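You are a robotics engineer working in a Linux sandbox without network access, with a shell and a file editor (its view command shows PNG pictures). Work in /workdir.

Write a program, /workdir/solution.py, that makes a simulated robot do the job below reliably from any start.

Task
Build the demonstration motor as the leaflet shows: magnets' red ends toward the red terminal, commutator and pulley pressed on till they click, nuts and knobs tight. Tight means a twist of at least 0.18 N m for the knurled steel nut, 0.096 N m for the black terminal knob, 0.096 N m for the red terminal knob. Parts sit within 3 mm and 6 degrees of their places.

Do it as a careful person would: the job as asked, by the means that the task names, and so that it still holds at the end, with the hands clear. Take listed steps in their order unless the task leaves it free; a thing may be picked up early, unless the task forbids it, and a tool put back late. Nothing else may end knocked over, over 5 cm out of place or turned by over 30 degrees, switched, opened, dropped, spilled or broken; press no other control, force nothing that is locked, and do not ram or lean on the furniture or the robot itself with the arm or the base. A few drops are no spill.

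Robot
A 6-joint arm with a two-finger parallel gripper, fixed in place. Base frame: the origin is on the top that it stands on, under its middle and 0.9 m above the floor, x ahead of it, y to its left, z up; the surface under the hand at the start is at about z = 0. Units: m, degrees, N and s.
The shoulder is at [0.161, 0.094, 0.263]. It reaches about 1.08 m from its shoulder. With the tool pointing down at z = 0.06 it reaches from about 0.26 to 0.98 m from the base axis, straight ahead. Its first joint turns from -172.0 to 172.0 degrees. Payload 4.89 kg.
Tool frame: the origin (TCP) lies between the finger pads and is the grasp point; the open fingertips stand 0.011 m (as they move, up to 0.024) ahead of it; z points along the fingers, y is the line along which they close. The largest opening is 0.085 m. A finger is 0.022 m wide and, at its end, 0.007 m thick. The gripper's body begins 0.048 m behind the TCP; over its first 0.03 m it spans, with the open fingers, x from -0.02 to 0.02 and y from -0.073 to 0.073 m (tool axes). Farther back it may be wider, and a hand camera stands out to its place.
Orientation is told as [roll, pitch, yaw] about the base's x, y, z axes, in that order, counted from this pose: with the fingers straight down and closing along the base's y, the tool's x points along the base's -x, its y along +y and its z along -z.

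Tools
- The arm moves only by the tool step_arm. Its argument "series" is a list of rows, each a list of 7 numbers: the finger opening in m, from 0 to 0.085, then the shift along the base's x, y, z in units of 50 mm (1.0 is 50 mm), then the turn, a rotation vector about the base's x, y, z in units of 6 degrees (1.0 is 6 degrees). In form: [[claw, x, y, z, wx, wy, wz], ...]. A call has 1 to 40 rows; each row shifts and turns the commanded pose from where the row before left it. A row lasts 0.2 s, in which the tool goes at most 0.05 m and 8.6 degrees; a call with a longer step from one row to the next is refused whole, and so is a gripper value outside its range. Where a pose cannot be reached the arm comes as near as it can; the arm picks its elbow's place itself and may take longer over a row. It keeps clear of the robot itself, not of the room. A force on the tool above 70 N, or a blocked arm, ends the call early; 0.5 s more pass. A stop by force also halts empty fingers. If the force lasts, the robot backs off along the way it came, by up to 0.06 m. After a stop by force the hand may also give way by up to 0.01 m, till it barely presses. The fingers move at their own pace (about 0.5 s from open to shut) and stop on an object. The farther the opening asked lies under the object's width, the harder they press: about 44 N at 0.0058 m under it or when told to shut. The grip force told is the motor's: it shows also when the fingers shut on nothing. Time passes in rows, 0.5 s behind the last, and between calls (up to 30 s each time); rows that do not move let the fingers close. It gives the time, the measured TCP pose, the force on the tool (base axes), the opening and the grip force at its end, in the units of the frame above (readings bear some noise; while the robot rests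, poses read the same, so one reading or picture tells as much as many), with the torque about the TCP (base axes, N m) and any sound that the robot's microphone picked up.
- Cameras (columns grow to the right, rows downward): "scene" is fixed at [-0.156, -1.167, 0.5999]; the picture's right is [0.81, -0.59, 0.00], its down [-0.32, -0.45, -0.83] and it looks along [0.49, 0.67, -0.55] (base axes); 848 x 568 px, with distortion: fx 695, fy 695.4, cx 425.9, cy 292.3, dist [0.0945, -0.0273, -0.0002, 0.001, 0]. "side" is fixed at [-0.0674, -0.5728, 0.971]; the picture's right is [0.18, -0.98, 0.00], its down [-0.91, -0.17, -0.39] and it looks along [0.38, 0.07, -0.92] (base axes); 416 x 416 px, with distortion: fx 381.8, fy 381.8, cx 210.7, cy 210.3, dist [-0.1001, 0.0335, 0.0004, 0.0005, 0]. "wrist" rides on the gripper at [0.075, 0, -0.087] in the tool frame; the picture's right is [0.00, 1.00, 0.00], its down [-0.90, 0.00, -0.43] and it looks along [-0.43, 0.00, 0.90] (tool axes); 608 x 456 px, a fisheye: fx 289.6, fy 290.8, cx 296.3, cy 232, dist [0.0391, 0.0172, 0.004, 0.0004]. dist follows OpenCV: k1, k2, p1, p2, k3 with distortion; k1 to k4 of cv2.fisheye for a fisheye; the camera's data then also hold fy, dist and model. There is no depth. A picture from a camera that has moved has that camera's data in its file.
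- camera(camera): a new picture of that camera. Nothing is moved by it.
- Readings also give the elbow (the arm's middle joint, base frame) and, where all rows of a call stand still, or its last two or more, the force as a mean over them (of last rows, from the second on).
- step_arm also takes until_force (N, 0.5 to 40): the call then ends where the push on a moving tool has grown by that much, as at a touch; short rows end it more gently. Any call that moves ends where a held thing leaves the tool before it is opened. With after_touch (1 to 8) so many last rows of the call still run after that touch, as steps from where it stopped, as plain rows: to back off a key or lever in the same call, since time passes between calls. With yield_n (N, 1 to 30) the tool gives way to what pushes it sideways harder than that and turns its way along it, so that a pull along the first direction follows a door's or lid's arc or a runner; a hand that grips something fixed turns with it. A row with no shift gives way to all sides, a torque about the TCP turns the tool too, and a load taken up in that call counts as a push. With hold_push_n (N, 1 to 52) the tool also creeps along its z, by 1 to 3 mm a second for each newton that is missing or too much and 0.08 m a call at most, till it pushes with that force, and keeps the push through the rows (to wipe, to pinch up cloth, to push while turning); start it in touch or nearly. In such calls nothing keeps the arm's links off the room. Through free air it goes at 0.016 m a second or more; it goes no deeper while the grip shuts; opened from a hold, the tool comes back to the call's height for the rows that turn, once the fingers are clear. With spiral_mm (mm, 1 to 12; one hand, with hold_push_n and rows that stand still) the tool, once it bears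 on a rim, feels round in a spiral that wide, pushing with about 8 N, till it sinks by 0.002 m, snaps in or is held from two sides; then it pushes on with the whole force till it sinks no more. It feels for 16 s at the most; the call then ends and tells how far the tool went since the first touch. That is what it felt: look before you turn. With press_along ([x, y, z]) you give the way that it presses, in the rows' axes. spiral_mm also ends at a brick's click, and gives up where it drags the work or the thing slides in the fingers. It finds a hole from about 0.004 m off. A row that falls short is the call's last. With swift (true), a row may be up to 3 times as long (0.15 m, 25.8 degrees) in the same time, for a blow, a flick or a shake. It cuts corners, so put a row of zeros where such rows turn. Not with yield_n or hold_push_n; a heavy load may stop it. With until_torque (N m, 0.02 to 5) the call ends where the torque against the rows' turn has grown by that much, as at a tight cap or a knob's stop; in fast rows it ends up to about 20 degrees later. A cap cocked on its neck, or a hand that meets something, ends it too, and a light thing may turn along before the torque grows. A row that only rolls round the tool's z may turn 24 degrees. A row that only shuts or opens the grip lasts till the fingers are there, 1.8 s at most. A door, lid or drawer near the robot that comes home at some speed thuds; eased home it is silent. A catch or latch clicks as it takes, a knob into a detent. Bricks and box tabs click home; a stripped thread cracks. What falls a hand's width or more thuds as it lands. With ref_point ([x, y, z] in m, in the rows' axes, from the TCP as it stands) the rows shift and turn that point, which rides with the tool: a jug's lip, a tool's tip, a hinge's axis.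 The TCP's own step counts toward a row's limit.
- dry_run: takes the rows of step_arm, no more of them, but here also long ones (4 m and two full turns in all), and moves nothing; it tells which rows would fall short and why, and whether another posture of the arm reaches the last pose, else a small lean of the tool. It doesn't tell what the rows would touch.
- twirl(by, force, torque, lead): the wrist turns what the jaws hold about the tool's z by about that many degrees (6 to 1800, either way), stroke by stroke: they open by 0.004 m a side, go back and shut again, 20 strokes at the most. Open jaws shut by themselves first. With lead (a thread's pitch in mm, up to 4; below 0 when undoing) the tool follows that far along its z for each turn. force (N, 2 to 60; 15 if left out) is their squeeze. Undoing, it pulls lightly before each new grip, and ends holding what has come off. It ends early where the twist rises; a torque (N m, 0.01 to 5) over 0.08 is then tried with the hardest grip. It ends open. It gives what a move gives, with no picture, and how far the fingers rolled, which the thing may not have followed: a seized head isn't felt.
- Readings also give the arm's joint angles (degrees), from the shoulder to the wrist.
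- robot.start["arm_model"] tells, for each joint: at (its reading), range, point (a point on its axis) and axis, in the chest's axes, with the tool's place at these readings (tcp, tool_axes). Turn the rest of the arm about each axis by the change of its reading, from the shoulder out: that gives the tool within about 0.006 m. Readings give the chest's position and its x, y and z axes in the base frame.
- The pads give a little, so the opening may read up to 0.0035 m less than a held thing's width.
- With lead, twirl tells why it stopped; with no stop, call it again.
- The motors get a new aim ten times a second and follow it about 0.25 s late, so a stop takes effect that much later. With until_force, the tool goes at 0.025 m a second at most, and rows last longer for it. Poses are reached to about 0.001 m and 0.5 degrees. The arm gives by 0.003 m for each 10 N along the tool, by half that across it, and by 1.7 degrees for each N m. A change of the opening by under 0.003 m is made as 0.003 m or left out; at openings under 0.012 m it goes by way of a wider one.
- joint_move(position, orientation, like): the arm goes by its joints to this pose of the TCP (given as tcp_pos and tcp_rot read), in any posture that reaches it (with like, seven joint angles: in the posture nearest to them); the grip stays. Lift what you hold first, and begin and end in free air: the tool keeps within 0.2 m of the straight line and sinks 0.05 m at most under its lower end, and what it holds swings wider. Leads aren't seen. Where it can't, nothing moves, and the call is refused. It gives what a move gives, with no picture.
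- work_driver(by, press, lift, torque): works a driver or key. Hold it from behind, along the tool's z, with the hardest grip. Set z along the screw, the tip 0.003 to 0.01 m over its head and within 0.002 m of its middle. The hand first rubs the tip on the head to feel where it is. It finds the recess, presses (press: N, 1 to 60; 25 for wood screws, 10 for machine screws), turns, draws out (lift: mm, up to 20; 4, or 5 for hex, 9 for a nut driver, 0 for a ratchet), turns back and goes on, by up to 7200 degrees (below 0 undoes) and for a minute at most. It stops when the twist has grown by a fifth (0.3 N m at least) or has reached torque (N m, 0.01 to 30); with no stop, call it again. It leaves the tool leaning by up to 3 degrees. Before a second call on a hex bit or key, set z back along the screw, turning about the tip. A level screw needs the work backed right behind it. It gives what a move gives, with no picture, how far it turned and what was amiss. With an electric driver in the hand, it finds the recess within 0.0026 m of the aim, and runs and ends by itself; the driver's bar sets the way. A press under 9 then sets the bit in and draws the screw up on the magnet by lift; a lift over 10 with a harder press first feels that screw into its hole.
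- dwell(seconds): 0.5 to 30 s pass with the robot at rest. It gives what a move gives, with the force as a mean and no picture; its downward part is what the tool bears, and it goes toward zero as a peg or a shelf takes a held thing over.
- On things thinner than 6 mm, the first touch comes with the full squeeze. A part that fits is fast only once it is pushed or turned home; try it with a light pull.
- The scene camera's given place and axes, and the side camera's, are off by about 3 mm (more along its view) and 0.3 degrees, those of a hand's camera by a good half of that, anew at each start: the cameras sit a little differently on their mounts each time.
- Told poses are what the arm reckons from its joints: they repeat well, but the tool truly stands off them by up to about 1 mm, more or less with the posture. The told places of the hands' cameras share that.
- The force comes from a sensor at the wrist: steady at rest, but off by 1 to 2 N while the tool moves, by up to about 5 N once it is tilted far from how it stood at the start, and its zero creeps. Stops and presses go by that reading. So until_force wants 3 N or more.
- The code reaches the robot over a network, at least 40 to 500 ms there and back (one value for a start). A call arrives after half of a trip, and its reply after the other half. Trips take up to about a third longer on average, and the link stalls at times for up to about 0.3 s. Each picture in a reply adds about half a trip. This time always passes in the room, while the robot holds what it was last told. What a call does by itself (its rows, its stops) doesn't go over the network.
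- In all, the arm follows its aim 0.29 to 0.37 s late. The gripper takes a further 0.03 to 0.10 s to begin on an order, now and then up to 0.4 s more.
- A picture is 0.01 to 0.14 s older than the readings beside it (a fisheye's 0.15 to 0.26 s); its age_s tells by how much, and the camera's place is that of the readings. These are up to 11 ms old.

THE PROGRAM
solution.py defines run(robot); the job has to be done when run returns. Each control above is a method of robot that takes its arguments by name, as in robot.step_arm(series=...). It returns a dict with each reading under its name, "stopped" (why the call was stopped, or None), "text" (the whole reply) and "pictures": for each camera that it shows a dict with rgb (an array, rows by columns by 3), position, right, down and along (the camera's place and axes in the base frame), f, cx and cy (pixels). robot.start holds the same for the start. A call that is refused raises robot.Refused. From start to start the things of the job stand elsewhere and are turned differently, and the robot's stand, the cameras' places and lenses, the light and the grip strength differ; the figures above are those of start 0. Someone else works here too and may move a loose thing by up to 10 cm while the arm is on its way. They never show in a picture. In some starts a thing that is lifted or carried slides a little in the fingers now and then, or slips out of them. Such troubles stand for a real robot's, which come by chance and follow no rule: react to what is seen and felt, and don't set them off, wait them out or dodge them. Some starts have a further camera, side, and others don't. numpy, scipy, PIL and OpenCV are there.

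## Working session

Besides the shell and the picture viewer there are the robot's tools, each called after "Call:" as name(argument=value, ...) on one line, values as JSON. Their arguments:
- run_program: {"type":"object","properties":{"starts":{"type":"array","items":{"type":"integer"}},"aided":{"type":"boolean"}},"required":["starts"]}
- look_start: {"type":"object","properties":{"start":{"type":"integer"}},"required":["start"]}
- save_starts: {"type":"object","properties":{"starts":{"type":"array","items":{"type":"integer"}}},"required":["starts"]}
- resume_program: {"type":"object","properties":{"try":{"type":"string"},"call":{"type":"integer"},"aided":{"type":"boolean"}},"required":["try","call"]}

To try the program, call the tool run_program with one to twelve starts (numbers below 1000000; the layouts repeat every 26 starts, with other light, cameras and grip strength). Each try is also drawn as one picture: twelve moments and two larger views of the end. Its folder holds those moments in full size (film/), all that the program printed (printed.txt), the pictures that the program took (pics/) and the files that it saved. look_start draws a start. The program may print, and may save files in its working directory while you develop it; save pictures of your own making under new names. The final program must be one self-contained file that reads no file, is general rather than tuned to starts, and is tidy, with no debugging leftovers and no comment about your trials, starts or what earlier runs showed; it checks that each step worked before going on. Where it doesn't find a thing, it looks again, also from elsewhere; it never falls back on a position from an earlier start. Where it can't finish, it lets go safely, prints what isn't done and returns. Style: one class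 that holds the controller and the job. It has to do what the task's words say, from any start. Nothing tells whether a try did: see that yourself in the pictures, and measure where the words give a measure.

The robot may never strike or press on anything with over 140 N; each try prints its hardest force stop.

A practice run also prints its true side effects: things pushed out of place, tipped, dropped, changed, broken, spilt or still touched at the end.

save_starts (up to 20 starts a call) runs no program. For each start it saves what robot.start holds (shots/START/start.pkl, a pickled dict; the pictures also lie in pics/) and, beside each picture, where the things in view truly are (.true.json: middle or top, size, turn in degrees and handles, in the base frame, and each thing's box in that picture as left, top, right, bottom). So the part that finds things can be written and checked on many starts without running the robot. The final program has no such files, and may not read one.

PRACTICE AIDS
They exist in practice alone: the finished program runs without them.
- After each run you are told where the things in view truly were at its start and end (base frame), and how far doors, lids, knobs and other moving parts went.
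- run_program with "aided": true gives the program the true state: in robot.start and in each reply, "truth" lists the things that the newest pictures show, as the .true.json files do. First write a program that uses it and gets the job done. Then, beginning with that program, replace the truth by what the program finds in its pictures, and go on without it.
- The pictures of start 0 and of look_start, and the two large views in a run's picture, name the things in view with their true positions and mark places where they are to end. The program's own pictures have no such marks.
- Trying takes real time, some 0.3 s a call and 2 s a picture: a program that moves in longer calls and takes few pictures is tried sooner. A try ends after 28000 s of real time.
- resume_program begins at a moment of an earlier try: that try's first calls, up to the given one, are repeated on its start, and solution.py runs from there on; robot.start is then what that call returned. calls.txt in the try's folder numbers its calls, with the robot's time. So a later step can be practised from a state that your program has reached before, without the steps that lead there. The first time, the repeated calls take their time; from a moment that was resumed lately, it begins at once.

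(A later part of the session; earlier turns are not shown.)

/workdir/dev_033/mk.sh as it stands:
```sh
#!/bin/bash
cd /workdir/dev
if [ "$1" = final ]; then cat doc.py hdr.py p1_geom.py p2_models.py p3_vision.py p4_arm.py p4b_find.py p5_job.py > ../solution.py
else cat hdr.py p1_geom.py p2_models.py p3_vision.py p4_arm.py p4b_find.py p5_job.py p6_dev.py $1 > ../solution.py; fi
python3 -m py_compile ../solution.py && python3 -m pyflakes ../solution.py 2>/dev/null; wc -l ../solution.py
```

```bash
cd /workdir/dev; sed -n 431,850p p5_job.py
```

```text
                     for flip in kind.flips for yaw in range(0, 360, 360 if kind.round and abs(pose[2, 2]) > 0.99 else 30)]
            yield from filter(None, ([pose for pose in poses if pose[:3, 2] @ unit(spot) < -0.7], poses))

    def staging_plan(self, parts):
        """A way to bring one of these parts to the clear bench, as nearly upright as may be, or None."""
        for most, part in product((16, 40), sorted(parts, key=lambda part: part.kind.tilt(part.pose))):
            plan = self.plan(part, self.resting_places(part), 70, 70, most)
            if plan:
                return plan
        return None

    def ways_out(self, part):
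        """Level shifts of a part that nothing stops, those that end in the most open places first."""
        others = [thing for thing in self.bench.things(but=part) if norm(thing.middle - part.middle) < thing.shape.radius + 0.12]
        terrain, points = Terrain(others, part.middle), apply(part.pose, part.shape.probes) + UP * 2 * MM

        def stops(shift):
            return any(thing.depth_of(points + shift).max() > max(thing.depth_of(points).max(), 0) + MM for thing in others)

        def crowding(shift):
            end = part.middle + shift
            leeway = Posture(frame(end, (0, 0, polar(frame(end))[0])) @ HAND_DOWN).leeway
            walls = sum((terrain.under(end, margin) - end[2]).clip(0, 0.05) for margin in (0.012, 0.018, 0.025, 0.035, 0.05))
            return walls + 2 * max(0.05 - leeway, 0) + 0.3 * norm(shift)

        ways = [list(takewhile(lambda shift: not stops(shift), np.outer(np.arange(0.004, 0.05, 0.004), flat(yaw=way)[:3, 0])))
                for way in range(0, 360, 15)]
        return sorted((min(way[1:], key=crowding) for way in ways if len(way) > 1), key=crowding)

    def nudge_plan(self, part):
        """The opening, and the first and last pose, of a hand that pushes a part into the open; or None."""
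        others, itself = Terrain(self.bench.things(but=part), part.middle), Terrain([part], part.middle, 0.14)
        overview, dice = self.overview(but=part), np.random.default_rng(round(self.reading["time"]))
        for shift, (opening, side) in product(self.ways_out(part), ((0, 0), (0.07, 1), (0.07, -1))):
            way = unit(shift)
            tools, stroke = pushes(part, way, opening, side, dice), shift + way * 6 * MM
            for share in (0, 0.33, 0.67, 1):
                posture = Posture(shifted(tools, share * stroke))
                tools = tools[(posture.leeway > 0.004) & overview.clears(posture)]
                for terrain, offset in product([others] if share else [others, itself], (np.eye(4), self.BACK_OFF)):
                    tools = tools[terrain.room(shifted(tools, share * stroke) @ offset, [opening], 1) > 0]
            tools = tools[itself.headroom(shifted(tools, way * 0.012), hand_probes(round(opening / MM))[0], 0) < -2 * MM]
            if len(tools):
                tool = tools[self.mistrust(tools).argmin()]
                return opening, tool, shifted(tool, stroke)
        return None

    # ------------------------------------------------------------ handling

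    def nudge(self, part):
        """Pushes a part that the fingers can't get round into the open with a fingertip, if there is a way."""
        plan = self.nudge_plan(part)
        if plan:
            opening, first, last = plan
            self.say(f"pushing the {part.kind.name} into the open")
            self.travel(shifted(first @ self.BACK_OFF, UP * 0.03), opening)
            self.failed.append(first)
            if not self.feel(first @ self.BACK_OFF, first):
                self.feel(last)
                part.pose = shifted(part.pose, (self.tool - first)[:3, 3] * [0.7, 0.7, 0])
            self.feel(self.tool @ self.BACK_OFF, force=15)

    def pick(self, plan):
        part = plan.part
        self.travel(shifted(part.pose @ plan.grasp @ self.BACK_OFF, UP * 0.03), plan.width + plan.gap)
        self.lost += [thing.middle for thing in self.bench.review([self.look()])]
        if self.lost:
            raise Setback("something isn't where it was")
        tool = part.pose @ plan.grasp
        if self.feel(tool @ self.BACK_OFF, tool, force=6) and norm((self.tool - tool)[:3, 3]) > 2 * MM:
            self.abandon(part, tool, "the hand met something")
        self.set_fingers(0)
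        if abs(self.reading["width"] - plan.width) > 2.5 * MM:
            self.set_fingers(plan.width + plan.gap)
            self.abandon(part, tool, "the fingers didn't close on it as they should")
        self.bench.loose.remove(part)
        self.held, self.hold, self.width, self.clicked = part, plan.hold, plan.width, False
        resting = part.kind.tilt(part.pose) < 5 and np.array_equal(plan.hold, plan.grasp)
        if not resting:
            self.move(shifted(self.tool, UP * 0.012), pace=0.005)
        view = self.look()
        sighting = Sighting(part, view, self.bench.things(), held=True)
        if resting:
            part.pose = fit_edges([sighting], part.pose, (2, 2, 0, 0, 0, 0 if part.kind.round else 2), (5, 4, 3, 2, 1.5))
        else:
            part.pose = fit_edges([sighting], part.pose, (2, 1, 1, 2, 3, 2), (6, 4, 3, 2, 1.5), view.tool[:3, :3])
        self.hold, self.outline = inverse(part.pose) @ view.tool, Outline(sighting, part.pose)

    def abandon(self, part, tool, why):
        self.failed.append(tool)
        self.bench.distrust(part)
        self.feel(self.tool @ self.BACK_OFF, force=15)
        raise Setback(f"taking the {part.kind.name}: {why}")

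    def carrying(self, goal, lift):
        """The tool's pose that has the held part so far over a pose in the base's frame."""
        return shifted(self.bench.base.pose @ goal, UP * lift) @ self.hold

    def lift_over(self, goal):
        return (self.held.middle - apply(self.bench.base.pose @ goal, self.held.shape.middle))[2]

    def take_aim(self, step, goal):
        """Looks at the base and the held part. Returns how far the fingers can open once it is in its place."""
        view = self.look()
        self.free_force = self.force
        self.follow(view)
        if not self.locate_base([view]) and not self.find_moved_base([view]):
            raise Setback("the base isn't where it was")
        nearly = shifted(self.bench.base.pose @ goal, UP * 2.5 * MM)
        costs, gaps = self.rate(self.held, [nearly], self.hold[None], np.array([self.width]), self.DROP_GAPS, 70)
        if np.isinf(costs[0, 0]):
            raise Setback(f"as the {step.kind.name} is held, the hand has no room at its place")
        return gaps[0, 0]

    def find_moved_base(self, views):
        found = self.bench.find_base(views, self.bench.base.pose)
        if found:
            self.bench.move_base(found.pose)
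        return bool(found)

    def insert(self, step, goal):
        """Takes the held part to its place. Returns how far the fingers can open there."""
        entry = turned(goal, step.pose[:3, 1] * step.swing, step.pose[:3, 3])
        hover = step.rim + self.HOVER * (2 if step.on_shaft else 1)
        self.travel(self.carrying(entry, hover), land=False)
        if self.lift_over(entry) > hover + 0.015:
            self.take_aim(step, goal)
            self.move(self.carrying(entry, self.lift_over(entry)))
        for _ in range(4):
            self.feel(self.carrying(entry, hover), force=8)
            gap = self.take_aim(step, goal)
            if self.thread(step, goal) if step.on_shaft else self.approach(step, entry):
                if self.lower(step, entry):
                    if step.swing:
                        self.stand_up(goal)
                    return gap
            self.say(f"the {step.name} didn't go in")
            self.move(shifted(self.tool, UP * (hover - self.lift_over(entry))), pace=0.01)
        raise Setback(f"the {step.name} won't go in as it is held")

    def approach(self, step, goal):
        self.move(self.carrying(goal, step.rim + 6 * MM), pace=0.01)
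        return True

    def thread(self, step, goal):
        """Slips the held part over the shaft's top, wherever that leans, and brings the shaft upright with it."""
        views = []
        for side in (1, -1):
            self.move(shifted(self.carrying(goal, step.rim + 2 * self.HOVER), side * 0.04 * unit(self.tool[:3, 1] * [1, 1, 0])))
            views.append(self.look())
        self.follow(views[-1])
        self.locate_base(views)
        aside = (self.locate_rotor(views) - self.bench.base.pose[:3, 3]) * [1, 1, 0]
        self.move(shifted(self.carrying(goal, step.rim + 0.01), aside), shifted(self.carrying(goal, step.rim + 0.005), aside), pace=0.01)
        self.feel(shifted(self.carrying(goal, step.rim - 6 * MM), aside), force=4)
        if self.lift_over(goal) > step.rim - 3 * MM:
            if not any(part.kind is BRIDGE for part in self.bench.built):
                return False
            self.spiral()
        else:
            self.move(self.carrying(goal, self.lift_over(goal)), pace=0.003)
        return True

    def lower(self, step, goal):
        """Lets the held part down till it bears, feeling for the way in where it is caught. Returns whether it is in."""
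        for spirals_left in (2, 1, 0):
            self.feel(shifted(self.tool, -UP * (self.lift_over(goal) + 8 * MM)))
            self.follow(self.look())
            if self.lift_over(goal) < step.slack + 2 * MM * step.pressed:
                return True
            if step.kind.angle_between(self.held.pose, self.bench.base.pose @ goal) > 8:
                break
            if spirals_left:
                self.spiral()
        return False

    def spiral(self):
        self.send(self.still(3), hold_push_n=10, spiral_mm=4, press_along=[0, 0, -1])
        self.ease_off()

    def stand_up(self, goal):
        """Rights a part that went in tipped."""
        self.ease_off()
        self.move(self.carrying(goal, 1.5 * MM), pace=0.002)
        self.feel(self.carrying(goal, -5 * MM))

    def press_home(self, step):
        for roll in (0, 60, -60):
            if self.clicked or not self.press(step.part, roll):
                break
        if not self.clicked:
            self.take_back(step, "didn't click")
        self.stands(step.part)

    def press(self, part, roll):
        """Pushes a part down the shaft with a fingertip on each side of the shaft. Returns whether it was felt there."""
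        tools = upright_tools(apply(part.pose, UP * part.shape.high[2]), self.ASTRIDE)
        tool = tools[np.argmin(np.abs(Posture(tools).roll - roll) + 1000 * (Posture(tools).leeway < 0.002))]
        self.travel(shifted(tool, UP * 0.02), 0.05)
        self.set_fingers(self.ASTRIDE)
        self.free_force = self.force
        felt = self.feel(shifted(tool, UP * 6 * MM), shifted(tool, -UP * 4 * MM))
        for push in (28, 38):
            if felt and not self.clicked:
                self.send(self.still(8), hold_push_n=push, press_along=[0, 0, -1])
        self.ease_off()
        self.move(shifted(self.tool, UP * 0.02))
        self.set_fingers(0.04)
        return felt

    def ease_off(self):
        push = (self.force - self.free_force)[2]
        if push > 2:
            self.move(shifted(self.tool, UP * self.GIVE * (push - 1)))

    def release(self, gap):
        self.ease_off()
        self.held = None
        self.set_fingers(self.width + gap)
        self.move(self.tool @ self.BACK_OFF)

    def set_down(self):
        """Puts the held part, if any, on the clear bench, as nearly upright as the hold allows."""
        part = self.held
        if not part:
            return
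        spins = np.array([flat(yaw=spin) for spin in range(0, 360, 10 if part.kind.round else 360)])
        for goals in self.resting_places(part):
            costs, gaps = self.rate(part, goals, spins @ self.hold, np.full(len(spins), self.width), self.PICK_GAPS, 70)
            which, spin = np.unravel_index(costs.argmin(), costs.shape)
            if costs[which, spin] < 14:
                goal, gap = goals[which] @ spins[spin], gaps[which, spin]
                self.travel(shifted(goal, UP * self.CLEARANCE) @ self.hold)
                break
        else:
            goal, gap = part.kind.grounded(part.pose), self.PICK_GAPS[0]
        self.free_force = self.force
        self.follow(self.look())
        self.feel(shifted(goal, UP * 0.01) @ self.hold, shifted(goal, -UP * 8 * MM) @ self.hold, force=4)
        part.doubtful = True
        self.bench.loose.append(part)
        self.release(gap)

    def free_stroke(self, step):
        """Where the hand can grip a part on its thread, and how far it can turn from there without meeting anything."""
        width, point, _ = step.kind.pinches[0]
        tips = apply(self.bench.base.pose @ step.pose, point - UP * 4 * MM)
        tools, terrain = upright_tools(tips, width), Terrain(self.bench.things(but=step.part), tips)
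        room = terrain.room(shifted(tools, -UP * step.thread), (width, width + 0.011)) * (Posture(tools).leeway > 0.002)
        for needed, least in ((3, 90), (2, 45), (1, 20)):
            runs = np.split(np.arange(len(tools)), np.flatnonzero(room < needed))
            run = max(runs, key=len)[1:]
            if 5 * (len(run) - 1) >= least:
                return tools[run[0]], 5 * (len(run) - 1)
        raise Setback(f"the hand has no room to turn the {step.name}")

    def screw_down(self, step):
        """Runs a nut or knob down with quick strokes, then lets the wrist feel its way to well over the twist that is
        needed. Less is asked where the pads keep slipping. A last nip takes up what the first stop left."""
        width, pitch = step.kind.pinches[0][0], step.thread / self.TURNS
        top, stroke = self.free_stroke(step)

        def start():
            return shifted(top, -UP * pitch * min(step.spun / 360, self.TURNS))

        def twirl(angle, share):
            self.move(start())
            self.reading = self.robot.twirl(by=angle, force=15, torque=float(share * step.twist), lead=pitch / MM)
            step.spun, stopped = step.spun + angle, self.reading["stopped"] or ""
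            self.roll_back(top, width)
            return stopped

        self.travel(start() @ self.BACK_OFF, width + 0.01)
        self.feel(start(), force=6)
        self.move(start())
        while (free := min(stroke, 360 * (self.TURNS - 0.6) - step.spun)) > 20:
            self.opening = width - 3 * MM
            stiff = self.send(self.still(1) + self.roll_rows(-free, pitch), until_torque=0.8 * step.twist)
            step.spun = 360 * (self.TURNS - 0.6) if stiff else step.spun + free
            self.roll_back(top, width)
        for _ in range(1 + 720 // min(stroke, 160)):
            why = twirl(min(stroke, 160), np.interp(step.spun / 360 - self.TURNS, (0.7, 2), self.FIRMLY))
            if "torque asked for" in why:
                twirl(min(stroke, 60), self.NIP)
            if "torque asked for" in why or "nothing" in why:
                break
        self.move(self.tool @ self.BACK_OFF)
        self.check_seat(step)
        if "torque asked for" not in why:
            raise Setback(f"the {step.name} isn't tight yet")

    def roll_back(self, start, width):
        self.opening = width + 0.01
        self.send(self.still(1) + self.roll_rows(Posture(self.tool).roll - Posture(start).roll))

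    def roll_rows(self, angle, pitch=0):
        """Rows that roll the tool about its own axis, against the clock as seen from behind it, along a thread."""
        count, back = int(abs(angle) / 23.5) + 1, -self.tool[:3, 2]
        return [[self.opening, *(back * pitch * angle / 360 / count / 0.05).tolist(), *(back * angle / count / 6).tolist()]] * count

    def check_seat(self, step):
        view = self.look()
        self.locate_base([view])
        seat = shifted(self.bench.base.pose @ step.pose, -UP * step.thread)
        sightings = [Sighting(step.part, view, self.bench.things(but=step.part))]
        fits = [fit_edges(sightings, shifted(seat, UP * lift), (0.3, 0.3, 1, 0, 0, 0), (3, 2, 1.5)) for lift in (0, 3 * MM, 6 * MM)]
        step.part.pose = max(fits, key=lambda pose: support(sightings, pose))
        if not self.stands(step.part):
            self.take_back(step, "isn't on its thread")
        if (step.part.pose - seat)[2, 3] > 2.5 * MM:
            raise Setback(f"the {step.name} isn't down on its seat")

    # ------------------------------------------------------------ moving

    @property
    def tool(self):
        pose = frame(self.reading["tcp_pos"] + self.bias)
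        pose[:3, :3] = Rotation.from_euler("xyz", self.reading["tcp_rot"], degrees=True).as_matrix()
        return pose @ HAND_DOWN

    @property
    def force(self):
        return np.array(self.reading.get("mean force", self.reading["force"]))

    def rows(self, poses, pace, start=None):
        """Rows that lead the tool through these poses; a pose given twice makes it pause."""
        rows, last = [], self.tool if start is None else start
        for pose in poses:
            shift, turn = (pose - last)[:3, 3], turn_between(last, pose)
            count = int(max(norm(shift) / pace, norm(turn) / 8.5)) + 1
            rows += [[self.opening, *(shift / count / 0.05).tolist(), *(turn / count / 6).tolist()]] * count
            last = pose
        return rows

    def still(self, count):
        return [[self.opening, 0, 0, 0, 0, 0, 0]] * count

    def send(self, rows, **options):
        """Runs rows and returns whether something stopped them."""
        for first in range(0, len(rows), 40):
            self.reading = self.robot.step_arm(series=rows[first:first + 40], **options)
            self.clicked |= any(sound in str(self.reading.get("heard")) for sound in ("snap", "click"))
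            if self.held:
                self.held.pose = self.tool @ inverse(self.hold)
                if "left the tool" in (self.reading["stopped"] or "") or self.reading["width"] < 2.5 * MM:
                    part, self.held = self.held, None
                    self.lost.append(part.middle)
                    raise Setback(f"the {part.kind.name} slipped out of the fingers")
            if self.reading["stopped"]:
                return True
        return False

    def move(self, *poses, pace=0.02):
        if self.send(self.rows(poses, pace) + self.still(1)):
            raise Setback("the hand was stopped on its way")

    def feel(self, *poses, force=5):
        """Moves gently till something is touched, and returns whether it was."""
        return self.send(self.rows(poses, 0.005), until_force=force)

    def set_fingers(self, opening):
        self.opening = float(np.clip(opening, 0, FULLY_OPEN))
        self.send(self.still(2))

    def overview(self, but=None, unseen=True):
        """The whole bench as a coarse terrain; with unseen, nowhere lower than a part that hasn't been found."""
        terrain = Terrain(self.bench.things(but), Posture.SHOULDER, 1.2, 4 * MM)
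        missing = [kind for kind in PARTS if self.bench.missing(kind) > bool(self.held and self.held.kind is kind)]
        if unseen and but is None:
            terrain.heights = terrain.heights.clip(max((kind.shape.high[2] + 0.01 for kind in missing), default=0))
        return terrain

    def probes(self, opening):
        """Points on the hand and on what it holds, in the tool frame."""
        if self.held:
            return np.vstack([*hand_probes(round(self.width / MM)), apply(inverse(self.hold), self.held.shape.probes)])
        return np.vstack([*hand_probes(round(self.reading["width"] / MM)), *hand_probes(round(opening / MM))])

    def route(self, goal, opening):
        """Poses that lead to a place over the goal, above everything on the bench and within the arm's reach."""
        start, terrain, probes = self.tool, self.overview(), self.probes(opening)
        spared = min(0, Posture(start).leeway - 0.004)
        for (pace, margin), detour in product(((0.04, 0.02), (0.015, 0.005)), detours(start, goal, 150)):
            poses = arc(start, goal, detour, pace)
            lack = (self.CLEARANCE - terrain.headroom(poses, probes, margin)).clip(0)
            along = np.r_[0, np.cumsum(norm(np.diff(poses[:, :3, 3], axis=0)))]
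            poses[:, 2, 3] += (lack - np.abs(along[:, None] - along)).max(1)
            posture = Posture(poses)
            if posture.leeway.min() < spared or np.abs(np.diff(posture.roll)).max() > 90 or not terrain.clears(posture).all():
                continue
            if posture.leeway.min() > 0.015 or self.reaches([*poses[::1 + len(poses) // 36], poses[-1], goal]):
                return poses
        self.failed.append(goal)
        raise NoWay("the arm has no way there")

    def reaches(self, poses):
        rows = [[self.opening, *((b - a)[:3, 3] / 0.05).tolist(), *(turn_between(a, b) / 6).tolist()]
                for a, b in zip([self.tool, *poses], poses)]
        return not self.robot.dry_run(series=rows).get("would fall short")

    def travel(self, goal, opening=0, land=True):
        """Rises, swings over the bench and comes down on the goal. An empty hand takes the opening on its way."""
        poses = self.route(goal, opening)
        goal = goal if land else poses[-1]
        rows = self.rows([poses[0], poses[0]], 0.02)
        self.opening = 0.0 if self.held else float(opening)
        rows += self.rows([*poses[1:], poses[-1]], 0.049, poses[0]) + self.rows([goal, goal], 0.02, poses[-1])
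        if self.send(rows):
            self.failed.append(goal)
            self.lost.append(self.tool[:3, 3])
            raise Setback("the hand was stopped on its way")
        if norm((self.tool - goal)[:3, 3]) > 5 * MM:
            self.failed.append(goal)
            raise NoWay("the arm fell short")


def run(robot):
    MotorBuilder(robot).build()
```

```bash
cd /workdir/dev; ./mk.sh; cat p6_dev.py x6.py rl.py vp.py; grep -n "==" ../runs/034_start12/log.txt | head -60
```

```text
2216 ../solution.py


# ---- dev only
import pickle, sys, time, traceback
np.set_printoptions(precision=1, suppress=True, linewidth=200)
LOG = open("log.txt", "w", buffering=1)
def log(*a): print(*a, file=LOG)
def inb(M, p): return (apply(inverse(M.bench.base.pose), p) * 1000).round(1) if M.bench.base else (np.array(p) * 1000).round()
class Spy:
    def __init__(s, robot): s.r = robot; s.start = robot.start; s.Refused = robot.Refused; s.states = []; s.npic = 0; s.n = 0; s.pending = []; s.t0 = time.time()
    def snap(s):
        M = s.M
        for p in s.pending:
            p.update(things=[((t.kind.name if t.kind else None), t.pose.copy()) for t in M.bench.things()], held=M.held and (M.held.kind.name, M.held.pose.copy()), mount=M.mount.copy(), table=M.table)
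            s.states.append(p)
        if s.pending: pickle.dump(s.states, open("states.pkl", "wb"))
        s.pending = []
    def __getattr__(s, name):
        def call(**k):
            s.snap(); r = getattr(s.r, name)(**k); s.n += 1; M = s.M
            who = [f.name for f in traceback.extract_stack()[:-1] if f.name not in ("send", "persist", "build", "run", "<module>", "advance", "wrapper", "bring", "_run_code", "_run_module_as_main")][-3:]
            if name == "camera":
                s.npic += 1; s.pending.append(dict(n=s.npic, tool=M.tool, width=M.reading["width"], who=who, time=M.reading["time"], meta={a: b for a, b in r["pictures"]["wrist"].items() if a != "rgb"})); log("   pic", s.npic, "/".join(who))
            elif name == "dry_run": log("   dry", str(r.get("would fall short"))[:200])
            else:
                known = ("time", "tcp_", "force", "torque", "width", "grasp_f", "joint", "elbow", "chest", "mean force")
                extra = [l.replace("the force on the tool changed by as much as was asked; the commanded pose now lies on the row's line, as far along as the tool got", "touch")[:110] for l in r["text"].split("\n") if not l.startswith(known)]
                old = M.reading; M.reading = r; T = M.tool; M.reading = old
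                part = " part %s" % inb(M, (T @ inverse(M.hold))[:3, 3]) if M.held else ""
                opts = {a: b for a, b in k.items() if a not in ("series", "press_along")}
                log("  #%d t%.0f %s %s n%d tcp %s%s F%s Tz%.2f w%.1f j7 %.0f" % (s.n, r["time"], "/".join(who), opts or "", len(k.get("series", [])), inb(M, r["tcp_pos"]), part, np.array(r.get("mean force", r["force"])), r["torque"][2], r["width"] * 1000, r["joint angles"][-1]), *extra)
            return r
        return call
def hook(cls, name, after):
    old = getattr(cls, name)
    def wrapper(self, *a, **k):
        t = time.process_time(); before = (self.held.pose.copy() if getattr(self, "held", None) else None, self.bench.base.pose.copy() if getattr(self, "bench", None) and self.bench.base else None)
        r = old(self, *a, **k); after(self, r, a, before, time.process_time() - t); return r
    setattr(cls, name, wrapper)
def _follow(M, r, a, b, dt):
    sg = Sighting(Thing(M.outline, M.held.pose), a[0], M.bench.things(), held=True); R = M.tool[:3, :3].T; m = M.held.shape.middle
    log("   follow snug %.2f slid" % sg.snugness(M.held.pose), R @ (apply(M.held.pose, m) - apply(b[0], m)) * 1000, R @ turn_between(b[0], M.held.pose))
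hook(MotorBuilder, "follow", _follow)
hook(MotorBuilder, "locate_base", lambda M, r, a, b, dt: log("   base", r, (M.bench.base.pose - b[1])[:3, 3] * 1000, "%.2f" % (yaw_of(M.bench.base.pose) - yaw_of(b[1])), "like %.2f" % likeness([Sighting(M.bench.base, v, M.bench.things(but=M.bench.base) + [M.held] * bool(M.held)) for v in a[0]], M.bench.base.pose)[0]))
hook(MotorBuilder, "locate_rotor", lambda M, r, a, b, dt: log("   rotor top", inb(M, r)))
hook(MotorBuilder, "plan", lambda M, r, a, b, dt: log("   plan", a[0].kind.name, inb(M, a[0].middle), "tilt %.0f" % a[0].kind.tilt(a[0].pose), r and "cost %.1f w%.0f gap %.0f lean %.0f/%.0f leeway %.3f" % (r.cost, r.width * 1000, r.gap * 1000, lean_of(r.part.pose @ r.grasp), lean_of(r.goal @ r.hold), Posture(r.part.pose @ r.grasp).leeway), "cpu %.1f" % dt))
hook(MotorBuilder, "free_stroke", lambda M, r, a, b, dt: log("   stroke", r[1], "roll %.0f" % Posture(r[0]).roll))
def _stock(M, r, a, b, dt): log("   mount", M.mount * 1000, "table", M.table, "base", M.bench.base.pose[:3, 3] * 1000, "%.1f" % yaw_of(M.bench.base.pose), [(t.kind.name, inb(M, t.pose[:3, 3])) for t in M.bench.fixtures], "cpu %.0f" % dt)
hook(MotorBuilder, "take_stock", _stock)
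def _identify(B, r, a, b, dt):
    if r.score > .35: log("     guess", a[0].name, (apply(inverse(B.base.pose), r.thing.middle) * 1000).round(), "tilt %.0f score %.2f" % (a[0].tilt(r.thing.pose), r.score))
hook(Bench, "identify", _identify)
hook(Bench, "find_parts", lambda B, r, a, b, dt: log("   find_parts missing", [k.name for k in PARTS if B.missing(k)], "cpu %.0f" % dt))
def _review(B, r, a, b, dt):
    out = []
    for t in B.loose + r:
        sg = clearest([v for v in a[0] if norm(v.eye - t.middle) < .33], t, B.things(but=t), 3, least=.6)
        if sg and (m := merit(sg, t.pose)) < .5: out.append("%s %.2f%s" % (t.kind.name, m, " GONE" * (t in r)))
    if out: log("   review", out)
hook(Bench, "review", _review)
def _confirms(B, r, a, b, dt):
    sg = clearest(a[1], a[0], B.things(but=a[0]), 3, least=.25); p = fit_edges(sg, a[0].pose, (1, 1, 1, 1, 1, 1), (3, 2, 1.5))
    log("   confirms", a[0].kind.name, r, len(sg), "%.2f" % merit(sg, p), (apply(p, a[0].shape.middle) - a[0].middle) * 1000, "at", (apply(inverse(B.base.pose), a[0].pose[:3, 3]) * 1000))
hook(Bench, "confirms", _confirms)
def _say(M, text):
    text = str(text); log("== t%.0f [%.0f s real, cpu %.0f] %s" % (M.reading["time"], time.time() - M.robot.t0, time.process_time(), text))
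    if not text.endswith(": done") and "DROP" not in text and "moving the" not in text: print("%.0f %s" % (M.reading["time"], text))
MotorBuilder.say = _say
def run(robot):
    spy = Spy(robot); M = spy.M = MotorBuilder(spy)
    try: M.build()
    except Exception: log(traceback.format_exc()); print(traceback.format_exc()[-900:])
    spy.snap()
DICE = np.random.default_rng(int(abs(hash(__import__("os").getcwd())) % 100000)); DROPPED = set(); SHARE = 0.9
_send = MotorBuilder.send
def send(self, rows, **options):
    who = [f.name for f in traceback.extract_stack()[-3:-1]]
    if self.held and who == ["insert", "travel"] and self.todo[0].name not in DROPPED and len(rows) <= 40:
        DROPPED.add(self.todo[0].name)
        if DICE.random() < SHARE:
            k = int(DICE.integers(3, len(rows) + 1)); wide = min(self.width + 0.012, 0.085)
            rest = (rows[k:] + self.still(2))[:2]; part, self.held = self.held, None
            _send(self, rows[:k] + [[wide] + r[1:] for r in rest]); self.opening = wide
            part.pose = self.tool @ inverse(self.hold); self.lost.append(part.middle)
            raise Setback(f"DROP {self.todo[0].name} row {k}/{len(rows)} at {inb(self, part.middle)}")
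    return _send(self, rows, **options)
MotorBuilder.send = send
MotorBuilder.ATTEMPTS = 7
def run(robot):
    spy = Spy(robot); M = spy.M = MotorBuilder(spy)
    for s in M.steps: s.twist = 0
    M.persist(M.take_stock); fails = 0
    while M.todo and fails < 3:
        try: M.persist(M.advance)
        except Setback as e:
            step = M.todo.pop(0); M.say("FAILED " + step.name); fails += 1 + 2 * (step.kind in (CUP, ROTOR, PILLAR, BRIDGE))
        except Exception: log(traceback.format_exc()); print(traceback.format_exc()[-900:]); break
    M.withdraw(); spy.snap()
from lib import *
import glob,json
from PIL import Image
np.set_printoptions(precision=2,suppress=True,linewidth=200)
KN={k.name:k for k in PARTS+[BASE,LEAFLET,PLAIN_TRAY,FITTED_TRAY,RACK,PEDESTAL]}
class Run:
    def __init__(s,name):
        s.d=glob.glob('/workdir/runs/*'+name)[-1] if not os.path.isdir('/workdir/runs/'+name) else '/workdir/runs/'+name
        s.S={p['n']:p for p in pickle.load(open(s.d+'/states.pkl','rb'))}; s.files=sorted(glob.glob(s.d+'/pics/*wrist*.png'),key=lambda f:int(os.path.basename(f).split('_')[0]))
        s.off=len(s.files)-max(s.S)
    def view(s,n):
        p=s.S[n]; pic=dict(p['meta'],rgb=np.array(Image.open(s.files[n-1+s.off]).convert('RGB'))); v=View(pic,p['width']); v.picture=pic; v.mount(p['mount']); v.balance(p['table']); return v
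    def bench(s,n):
        b=Bench(); b.fixtures=[]; T=[Thing(KN[k] if k else MotorBuilder.UNSEEN,P) for k,P in s.S[n]['things']]
        for t in T:
            if t.kind is BASE: b.base=t
            elif t.kind in PARTS: (b.built if any(st.kind is t.kind and norm((t.middle-Thing(t.kind,b.base.pose@st.pose).middle)[:2])<.008 for st in leaflet_steps()) else b.loose).append(t)
            else: b.fixtures.append(t)
        return b
    def held(s,n):
        h=s.S[n]['held']; return h and Thing(KN[h[0]],h[1])
    def M(s,n):
        class R: pass
        r=R(); T=s.S[n]['tool']; r.start=dict(tcp_pos=T[:3,3],tcp_rot=Rotation.from_matrix((T@HAND_DOWN)[:3,:3]).as_euler('xyz',degrees=True),width=s.S[n]['width'],time=0); M=MotorBuilder(r); M.bench=s.bench(n); M.mount=s.S[n]['mount']; M.table=s.S[n]['table']; return M
    def show(s,n,around=None,size=None,z=1.5):
        v=s.view(n); b=s.bench(n); T=[t for t in b.things() if t.kind and t.kind is not PEDESTAL]+[s.held(n)]*bool(s.held(n))
        if around is None: lo=np.zeros(2); dim=tuple(int(k) for k in v.size*z)
        else: lo=v.project(around)-size/z/2; dim=(size,size)
        im=cv2.warpAffine((255*(v.picture['rgb']/255.)**.75).astype(np.uint8),np.array([[z,0,-lo[0]*z],[0,z,-lo[1]*z]]),dim,flags=cv2.INTER_CUBIC)
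        for t in T:
            e=Sighting(t,v,[o for o in T if o is not t],held=True).edges(t.pose,2)
            for p in ((v.project(e[0])-lo)*z if e else []):
                if abs(p).max()<3000: cv2.circle(im,tuple(int(q*16) for q in p),8,(255,0,255),-1,cv2.LINE_AA,4)
        cv2.putText(im,str(n),(4,16),0,.55,(255,255,0),2); return im
from rl import *
# vp.py RUN x y z(base mm) size_mm n...
r=Run(sys.argv[1]); ims=[]; S=300
for a in sys.argv[6:]:
    n=int(a); v=r.view(n); P=apply(r.bench(n).base.pose,np.array(list(map(float,sys.argv[2:5])))*MM); z=S/(float(sys.argv[5])*MM/norm(P-v.eye)*290)
    lo=v.project(P)-S/2/z; im=cv2.warpAffine((255*(v.picture['rgb']/255.)**.75).astype(np.uint8),np.array([[z,0,-lo[0]*z],[0,z,-lo[1]*z]]),(S,S),flags=cv2.INTER_CUBIC)
    cv2.putText(im,str(n),(4,16),0,.55,(255,255,0),2); ims.append(im)
save(tile(ims,4))
65:== t106 [232 s real, cpu 46] DROP bearing cup row 10/13 at [ -0.9  -0.2 118.7]
114:== t165 [344 s real, cpu 60] bearing cup: done
123:== t182 [372 s real, cpu 63] DROP first pole shoe row 10/18 at [-30.7 -44.6 164.3]
173:== t239 [478 s real, cpu 74] first pole shoe: done
175:== t239 [480 s real, cpu 76] moving the pole shoe to where it can be taken better
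209:== t298 [617 s real, cpu 79] DROP second pole shoe row 12/17 at [-29.1  -0.1 144.6]
235:== t323 [670 s real, cpu 91] moving the pole shoe to where it can be taken better
285:== t391 [802 s real, cpu 96] second pole shoe: done
294:== t406 [828 s real, cpu 99] DROP first magnet row 3/15 at [-56.2 105.1  90.7]
326:== t442 [910 s real, cpu 104] the first magnet didn't go in
332:== t445 [919 s real, cpu 104] as the bar magnet is held, the hand has no room at its place
371:== t488 [1010 s real, cpu 110] the first magnet didn't go in
377:== t491 [1020 s real, cpu 110] as the bar magnet is held, the hand has no room at its place
416:== t535 [1121 s real, cpu 115] the first magnet didn't go in
422:== t538 [1131 s real, cpu 116] as the bar magnet is held, the hand has no room at its place
466:== t600 [1279 s real, cpu 122] the first magnet didn't go in
472:== t603 [1287 s real, cpu 122] as the bar magnet is held, the hand has no room at its place
511:== t646 [1382 s real, cpu 127] the first magnet didn't go in
531:== t681 [1492 s real, cpu 128] the first magnet didn't go in
537:== t684 [1499 s real, cpu 128] as the bar magnet is held, the hand has no room at its place
564:== t720 [1577 s real, cpu 132] the bar magnet slipped out of the fingers
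565:== t720 [1577 s real, cpu 132] FAILED first magnet
585:== t745 [1627 s real, cpu 136] DROP second magnet row 4/16 at [  56.4 -139.1   81.3]
622:== t781 [1716 s real, cpu 142] second magnet: done
630:== t805 [1767 s real, cpu 152] DROP rotor row 11/22 at [-66.7 128.4  97.8]
681:== t872 [1931 s real, cpu 172] rotor: done
689:== t889 [1967 s real, cpu 175] DROP commutator row 13/17 at [ -0.6   0.4 174.7]
714:== t922 [2038 s real, cpu 185] moving the commutator to where it can be taken better
722:== t946 [2085 s real, cpu 186] the commutator slipped out of the fingers
782:== t1021 [2248 s real, cpu 198] commutator: done
791:== t1035 [2272 s real, cpu 200] DROP first brush holder row 6/24 at [176.9  -6.8  84. ]
848:== t1120 [2461 s real, cpu 247] first brush holder: done
850:== t1120 [2463 s real, cpu 248] moving the brush holder to where it can be taken better
876:== t1158 [2531 s real, cpu 256] moving the brush holder to where it can be taken better
908:== t1208 [2626 s real, cpu 260] DROP second brush holder row 12/20 at [ -0.2 -74.7 157.9]
932:== t1239 [2690 s real, cpu 272] moving the brush holder to where it can be taken better
985:== t1310 [2843 s real, cpu 277] second brush holder: done
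1007:== t1349 [2923 s real, cpu 294] DROP first pillar row 6/14 at [ 86.7  48.3 118.7]
1040:== t1396 [3013 s real, cpu 309] first pillar: done
1048:== t1411 [3037 s real, cpu 312] DROP second pillar row 8/15 at [ 67.8 -30.5 141. ]
1080:== t1453 [3129 s real, cpu 322] second pillar: done
1089:== t1468 [3154 s real, cpu 325] DROP bridge row 5/27 at [224.4 -48.8  65.2]
1108:== t1495 [3193 s real, cpu 329] taking the bridge: the fingers didn't close on it as they should
1149:== t1539 [3283 s real, cpu 333] bridge: done
1157:== t1554 [3311 s real, cpu 335] DROP flanged bush row 4/13 at [ 32.9 -95.  125.8]
1198:== t1598 [3411 s real, cpu 343] flanged bush: done
1220:== t1623 [3470 s real, cpu 349] first nut: done
1228:== t1639 [3498 s real, cpu 352] DROP second nut row 12/12 at [ -0.1 -51.5 147.7]
1275:== t1710 [3628 s real, cpu 378] moving the knurled nut to where it can be taken better
1301:== t1752 [3691 s real, cpu 386] moving the knurled nut to where it can be taken better
1346:== t1815 [3793 s real, cpu 393] second nut: done
1354:== t1832 [3824 s real, cpu 396] DROP pulley row 12/14 at [ -0.2  -0.5 175.9]
1402:== t1887 [3939 s real, cpu 406] pulley: done
1411:== t1901 [3961 s real, cpu 408] DROP red knob row 7/13 at [123.1 -27.5  70.9]
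1443:== t1935 [4023 s real, cpu 415] red knob: done
1451:== t1949 [4045 s real, cpu 418] DROP black knob row 5/19 at [ 42.3 119.3 111.1]
1487:== t1992 [4125 s real, cpu 425] black knob: done
```

```bash
cd /workdir/dev; sed -n 209,335p ../runs/034_start12/log.txt | cut -c1-220
```

```text
== t298 [617 s real, cpu 79] DROP second pole shoe row 12/17 at [-29.1  -0.1 144.6]
  #138 t300 look_round/look_at/travel  n8 tcp [-58.1  60.3 179.9] F[-0.2 -0.4 -1. ] Tz-0.01 w85.1 j7 -5
   pic 57 look_round/look_at/look
  #140 t303 look_round/look_at/travel  n8 tcp [-53.1 -55.8 180.8] F[-0.5 -0.4 -0.6] Tz0.00 w85.1 j7 -2
   pic 58 look_round/look_at/look
  #142 t306 look_round/look_at/travel  n8 tcp [ 54.5 -52.8 180.6] F[-0.2 -0.6 -0.2] Tz0.00 w85.1 j7 -1
   pic 59 look_round/look_at/look
  #144 t309 look_round/look_at/travel  n8 tcp [ 51.5  63.6 180.4] F[ 0.1 -0.5 -0.5] Tz-0.01 w85.1 j7 -7
   pic 60 look_round/look_at/look
   base True [0.2 0.  0.7] 0.03 like 0.71
   review ['flanged bush 0.49']
     guess pole shoe [  36. -108.   29.] tilt 30 score 0.73
   find_parts missing [] cpu 2
  #146 t315 look_round/look_at/travel  n9 tcp [ 52.6 -58.6  99.1] F[-0.2 -0.5 -0.7] Tz0.00 w85.1 j7 -2
   pic 61 look_round/look_at/look
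  #148 t318 look_round/look_at/travel  n8 tcp [  22.  -136.3   99.3] F[-0.1 -0.3 -0.6] Tz0.00 w85.1 j7 6
   pic 62 look_round/look_at/look
  #150 t320 look_round/look_at/travel  n7 tcp [  90.  -167.3   99. ] F[-0.5 -0.7 -0.6] Tz0.01 w85.1 j7 4
   pic 63 look_round/look_at/look
  #152 t323 look_round/look_at/travel  n8 tcp [122.3 -88.9  98.7] F[-0.5 -0.4 -0.6] Tz0.01 w85.1 j7 -4
   pic 64 look_round/look_at/look
   base True [-0.2  0.3  0.5] 0.08 like 0.61
   review ['knurled nut 0.49']
     guess pole shoe [  36. -108.   28.] tilt 29 score 0.58
   find_parts missing [] cpu 4
   plan pole shoe [  35.6 -108.2   28.5] tilt 29 cost 5.5 w16 gap 12 lean 6/23 leeway 0.087 cpu 2.4
== t323 [670 s real, cpu 91] moving the pole shoe to where it can be taken better
  #154 t334 pick/travel  n16 tcp [ 33.1 -97.6 116. ] F[-0.6 -0.7 -0.5] Tz-0.02 w28.0 j7 77
   pic 65 pick/look
  #156 t338 pick/feel {'until_force': 6} n13 tcp [  33.7 -100.3   51.6] F[-0.1 -0.4  0.2] Tz-0.01 w28.0 j7 77
  #157 t339 pick/set_fingers  n2 tcp [  33.7 -100.3   51.5] F[-0.1 -0.4  0.1] Tz0.00 w16.0 j7 77
  #158 t341 pick/move  n4 tcp [  33.2 -100.3   64. ] part [  36.9 -118.    20.7] F[-0.2  0.  -2.7] Tz-0.01 w16.0 j7 77
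   pic 66 pick/look
  #160 t345 set_down/travel  n13 tcp [ 124.  -251.9   65.5] part [ 120.5 -250.1   18.6] F[-0.9 -0.2 -1.3] Tz-0.02 w16.0 j7 12
   pic 67 set_down/look
   follow snug 0.70 slid [ 0.  -0.3 -0.3] [ 0.1 -0.  -0.1]
  #162 t347 set_down/feel {'until_force': 4} n6 tcp [ 123.9 -251.8   46.7] part [ 120.1 -250.     0.1] F[-0.8 -0.8  1.1] Tz0.01 w16.0 j7 12 stopped in row 6: touch
  #163 t348 release/ease_off/move  n2 tcp [ 123.8 -251.8   47.1] part [ 119.9 -250.     0.5] F[-1.2 -0.8 -1.4] Tz-0.01 w16.0 j7 12
  #164 t350 set_down/release/set_fingers  n2 tcp [ 123.8 -251.8   47.1] F[-1.2 -0.6  0.1] Tz-0.02 w28.5 j7 12
  #165 t351 set_down/release/move  n3 tcp [ 136.1 -257.6   78.7] F[-1.4 -0.6 -0.4] Tz-0.03 w28.5 j7 12
  #166 t355 look_round/look_at/travel  n12 tcp [  88.7 -231.8  104.2] F[ 0.2 -0.7 -0.7] Tz-0.02 w84.8 j7 -1
   pic 68 look_round/look_at/look
  #168 t357 look_round/look_at/travel  n8 tcp [ 127.3 -304.5   98.3] F[-0.  -0.5 -0.6] Tz0.00 w84.8 j7 -5
   pic 69 look_round/look_at/look
  #170 t360 look_round/look_at/travel  n7 tcp [ 200.3 -287.6   98.8] F[-0.3 -0.9 -0.5] Tz0.00 w84.8 j7 -2
   pic 70 look_round/look_at/look
  #172 t363 look_round/look_at/travel  n7 tcp [ 183.7 -215.    98.7] F[-0.5 -0.3 -0.5] Tz0.00 w84.8 j7 2
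   pic 71 look_round/look_at/look
   base False [0. 0. 0.] 0.00 like 0.60
     guess pole shoe [ 119. -250.   23.] tilt 0 score 0.74
   find_parts missing [] cpu 0
   plan pole shoe [ 119.1 -250.4   22.8] tilt 0 cost 2.5 w36 gap 12 lean 0/0 leeway 0.061 cpu 0.7
  #174 t368 pick/travel  n15 tcp [ 118.7 -249.7  110.4] F[-0.1 -0.8 -0.5] Tz-0.01 w48.0 j7 -77
   pic 72 pick/look
  #176 t372 pick/feel {'until_force': 6} n14 tcp [ 118.5 -250.7   46. ] F[-0.7 -0.7  0.4] Tz-0.01 w48.0 j7 -77
  #177 t374 pick/set_fingers  n2 tcp [ 118.5 -250.6   46. ] F[-0.4 -0.3  0.1] Tz0.00 w36.0 j7 -77
   pic 73 pick/look
  #179 t378 insert/travel  n15 tcp [-31.    0.8 161.1] part [-29.7  -0.2 114.9] F[-0.3 -0.6 -2.3] Tz0.00 w36.0 j7 4
   pic 74 insert/take_aim/look
   follow snug 0.45 slid [ 0.2  0.  -0.2] [-0.  -0.  -0.1]
   base True [-0.  -0.3 -0.8] -0.10 like 0.73
  #181 t380 insert/move  n2 tcp [-31.    1.6 161.7] part [-29.9   0.7 115.7] F[-0.5 -0.8 -2.2] Tz0.00 w36.0 j7 4
  #182 t384 insert/feel {'until_force': 8} n16 tcp [-30.6   1.3  85.2] part [-29.8   0.4  39.2] F[-0.6 -0.5 -2. ] Tz0.00 w36.0 j7 4
   pic 75 insert/take_aim/look
   follow snug 0.51 slid [ 0.  -0.1  0.1] [ 0.   0.1 -0.1]
   base True [0.  0.2 0.1] 0.06 like 0.63
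  #184 t385 insert/approach/move  n2 tcp [-30.6   1.4  78.2] part [-29.7   0.3  32.1] F[-0.3 -0.4 -2.2] Tz0.00 w36.0 j7 4
  #185 t387 insert/lower/feel {'until_force': 5} n5 tcp [-31.2   1.   66.6] part [-30.3  -0.2  20.5] F[-0.4 -0.3  0.3] Tz0.01 w36.0 j7 4 stopped in row 5: touch
   pic 76 insert/lower/look
   follow snug 0.35 slid [-0.2  0.   0. ] [-0.  -0.  -0.1]
  #187 t388 release/ease_off/move  n2 tcp [-31.3   0.9  67. ] part [-30.3  -0.2  20.9] F[-0.4 -0.3 -1.7] Tz-0.01 w36.0 j7 4
  #188 t390 release/set_fingers  n2 tcp [-31.3   0.9  67. ] F[-0.3 -0.5 -0.4] Tz0.00 w44.5 j7 4
  #189 t391 release/move  n3 tcp [-30.4   0.6 101.6] F[-0.5 -0.7 -1.1] Tz-0.01 w44.5 j7 4
   pic 77 stands/look
   base True [-0.2  0.1  0.3] -0.02 like 0.67
   confirms pole shoe True 1 0.49 [ 0.2 -0.3 -0.5] at [-29.7   0.   20. ]
== t391 [802 s real, cpu 96] second pole shoe: done
   plan bar magnet [-115.4  138.3    8. ] tilt 0 cost 2.0 w22 gap 12 lean 0/0 leeway 0.156 cpu 2.4
   plan bar magnet [-273.7   35.3   16.3] tilt 0 cost 2.4 w22 gap 12 lean 0/0 leeway 0.029 cpu 0.5
  #191 t399 pick/travel  n17 tcp [-116.   138.6   96. ] F[-0.3 -0.8 -0.7] Tz0.00 w34.4 j7 92
   pic 78 pick/look
  #193 t402 pick/feel {'until_force': 6} n14 tcp [-116.   138.4   29.9] F[-0.3 -0.5  0. ] Tz0.01 w34.4 j7 92
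  #194 t404 pick/set_fingers  n2 tcp [-116.1  138.4   29.9] F[-0.6 -0.1  0.3] Tz0.01 w22.1 j7 92
   pic 79 pick/look
  #196 t406 insert/travel  n5 tcp [-56.4 106.1 112.6] F[ 0.2 -0.6 -0.6] Tz-0.01 w34.4 j7 65
== t406 [828 s real, cpu 99] DROP first magnet row 3/15 at [-56.2 105.1  90.7]
  #197 t410 look_round/look_at/travel  n14 tcp [-37.2 189.5 138.3] F[-0.6 -0.5 -0.8] Tz0.00 w85.1 j7 6
   pic 80 look_round/look_at/look
  #199 t412 look_round/look_at/travel  n8 tcp [-105.2  103.9  137.9] F[-0.7 -0.6 -0.5] Tz0.01 w85.1 j7 -1
   pic 81 look_round/look_at/look
  #201 t415 look_round/look_at/travel  n8 tcp [-18.5  29.2 138.2] F[-0.2 -0.6 -0.6] Tz-0.01 w85.1 j7 6
   pic 82 look_round/look_at/look
  #203 t418 look_round/look_at/travel  n8 tcp [ 47.3 121.6 137.9] F[-0.1 -0.7 -0.3] Tz-0.01 w85.1 j7 -2
   pic 83 look_round/look_at/look
   base True [ 0.3 -0.4 -0.5] 0.02 like 0.66
     guess bar magnet [-111.  134.    8.] tilt 0 score 0.93
   find_parts missing [] cpu 1
   plan bar magnet [-274.    35.2   16.8] tilt 0 cost 2.4 w22 gap 12 lean 0/0 leeway 0.029 cpu 0.4
   plan bar magnet [-110.8  134.5    8.5] tilt 0 cost 2.0 w22 gap 12 lean 0/0 leeway 0.159 cpu 0.4
  #205 t424 pick/travel  n16 tcp [-111.6  134.2   96.3] F[-0.2 -0.7 -0.7] Tz-0.01 w33.6 j7 90
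   pic 84 pick/look
  #207 t428 pick/feel {'until_force': 6} n14 tcp [-111.3  134.3   29.9] F[ 0.  -0.6 -0.5] Tz0.00 w33.6 j7 91
  #208 t430 pick/set_fingers  n2 tcp [-111.4  134.3   29.9] F[ 0.  -0.6 -0.2] Tz0.00 w22.1 j7 91
   pic 85 pick/look
  #210 t434 insert/travel  n16 tcp [ 74.    1.  131.9] part [ 74.4  -0.3 102.5] F[-0.3 -0.8 -1.8] Tz0.00 w22.1 j7 3
   pic 86 insert/take_aim/look
   follow snug 0.64 slid [0.3 0.3 0.1] [ 0.  -0.  -0.1]
   base True [-0.   0.2  0.1] -0.04 like 0.65
  #212 t436 insert/move  n2 tcp [ 74.7   1.5 131.8] part [ 74.6   0.7 102.2] F[-0.5 -0.6 -1.8] Tz-0.01 w22.1 j7 3
  #213 t438 insert/feel {'until_force': 8} n10 tcp [75.4  0.4 93.4] part [75.3 -0.4 63.8] F[-0.2 -0.2 -1.3] Tz-0.01 w22.1 j7 3 stopped in row 10: touch
   pic 87 insert/take_aim/look
   follow snug 0.43 slid [-0.1  0.2  0. ] [ 0.1 -0.  -0.1]
   base True [0.1 0.1 0.1] 0.04 like 0.67
  #215 t440 insert/approach/move  n3 tcp [76.4  0.5 83.7] part [76.6 -0.3 54.2] F[-1.1 -4.2  7.7] Tz0.02 w22.1 j7 3
  #216 t442 insert/lower/feel {'until_force': 5} n5 tcp [75.9  0.5 78. ] part [76.2 -0.3 48.5] F[-0.2 -2.7  0.3] Tz-0.04 w22.1 j7 3 stopped in row 4: touch
   pic 88 insert/lower/look
   follow snug 0.87 slid [-1.  -0.1 -1.7] [-0.  29.5 -0.4]
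== t442 [910 s real, cpu 104] the first magnet didn't go in
  #218 t443 insert/move  n2 tcp [73.5  1.1 81.3] part [70.8  0.2 54.5] F[-0.2 -0.6 -1.9] Tz-0.02 w22.1 j7 3
  #219 t445 insert/feel {'until_force': 8} n4 tcp [71.8  0.9 82.5] part [74.6  0.1 55.6] F[ 0.5 -1.1 -1.5] Tz-0.05 w22.1 j7 3 stopped in row 4: touch
   pic 89 insert/take_aim/look
   follow snug 0.43 slid [0.2 0.3 0.2] [ 0.1  0.1 -0.1]
   base True [-0.1  0.6  0.1] 0.06 like 0.64
== t445 [919 s real, cpu 104] as the bar magnet is held, the hand has no room at its place
  #221 t449 set_down/travel  n14 tcp [  78.3 -266.3   53.7] part [  80.1 -270.    26.7] F[ 0.3 -0.7 -2. ] Tz-0.07 w22.1 j7 44
   pic 90 set_down/look
   follow snug 0.57 slid [-0.3  0.3  0.2] [-0.1 -0.  -0.1]
```

```bash
cd /workdir/dev; sed -n 150,174p ../runs/034_start12/log.txt | cut -c1-200; cat v.py; python3 vp.py 034_start12 20 0 45 110 46 57 59 74 77 86 87 88
```

```text
   pic 42 pick/look
  #95 t220 pick/feel {'until_force': 6} n15 tcp [-147.2 -226.4   49.4] F[-0.4  0.   0.1] Tz0.01 w48.3 j7 -107
  #96 t222 pick/set_fingers  n2 tcp [-147.2 -226.4   49.4] F[-0.1  0.3  1.9] Tz-0.01 w36.0 j7 -108
   pic 43 pick/look
   dry None
  #99 t227 insert/travel  n19 tcp [ 33.6   0.9 169.9] part [ 29.5   0.2 119.7] F[-1.  -0.3 -1.7] Tz-0.04 w36.0 j7 3
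   pic 44 insert/take_aim/look
   follow snug 0.56 slid [-0.4  0.2  0. ] [-0.   0.  -0.1]
   base True [ 0.  -0.5 -0.4] -0.02 like 0.71
  #101 t228 insert/move  n2 tcp [ 33.9   0.5 170.5] part [ 30.1  -0.  120.1] F[-1.2 -0.1 -1.5] Tz-0.03 w36.0 j7 3
  #102 t233 insert/feel {'until_force': 8} n17 tcp [33.4  0.5 88.8] part [29.6 -0.4 38.4] F[-1.4 -0.5 -1.2] Tz-0.03 w36.0 j7 3
   pic 45 insert/take_aim/look
   follow snug 0.53 slid [ 0.1 -0.3  0.3] [ 0.   0.  -0.1]
   base True [-0.3  0.2 -0.3] -0.01 like 0.71
  #104 t234 insert/approach/move  n2 tcp [33.3  0.6 83.3] part [29.4 -0.5 32.7] F[-0.7 -0.5 -1.5] Tz0.00 w36.0 j7 3
  #105 t236 insert/lower/feel {'until_force': 5} n5 tcp [33.8  0.7 70.2] part [29.9 -0.4 19.6] F[-0.9 -0.6 -1.5] Tz-0.02 w36.0 j7 3 stopped in row 5: touch
   pic 46 insert/lower/look
   follow snug 0.40 slid [ 0.1  0.1 -0.3] [ 0.1  0.  -0.1]
  #107 t238 release/set_fingers  n2 tcp [33.8  0.7 70.4] F[-1.  -0.4 -0.2] Tz-0.02 w44.5 j7 3
  #108 t239 release/move  n3 tcp [ 43.    0.5 104.1] F[-1.  -0.2 -0.7] Tz-0.03 w44.5 j7 3
   pic 47 stands/look
   base True [ 0.2  0.1 -0.3] -0.00 like 0.72
   confirms pole shoe True 1 0.58 [-0.3  0.   0.5] at [29.7  0.  20. ]
== t239 [478 s real, cpu 74] first pole shoe: done
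   plan pole shoe [  3.9 -96.8   8.2] tilt 90 cost 14.5 w36 gap 7 lean 8/68 leeway 0.025 cpu 1.2
from rl import *
r=Run(sys.argv[1]); ims=[r.show(int(n),z=1) for n in sys.argv[2:]]; save(tile(ims,2))
```

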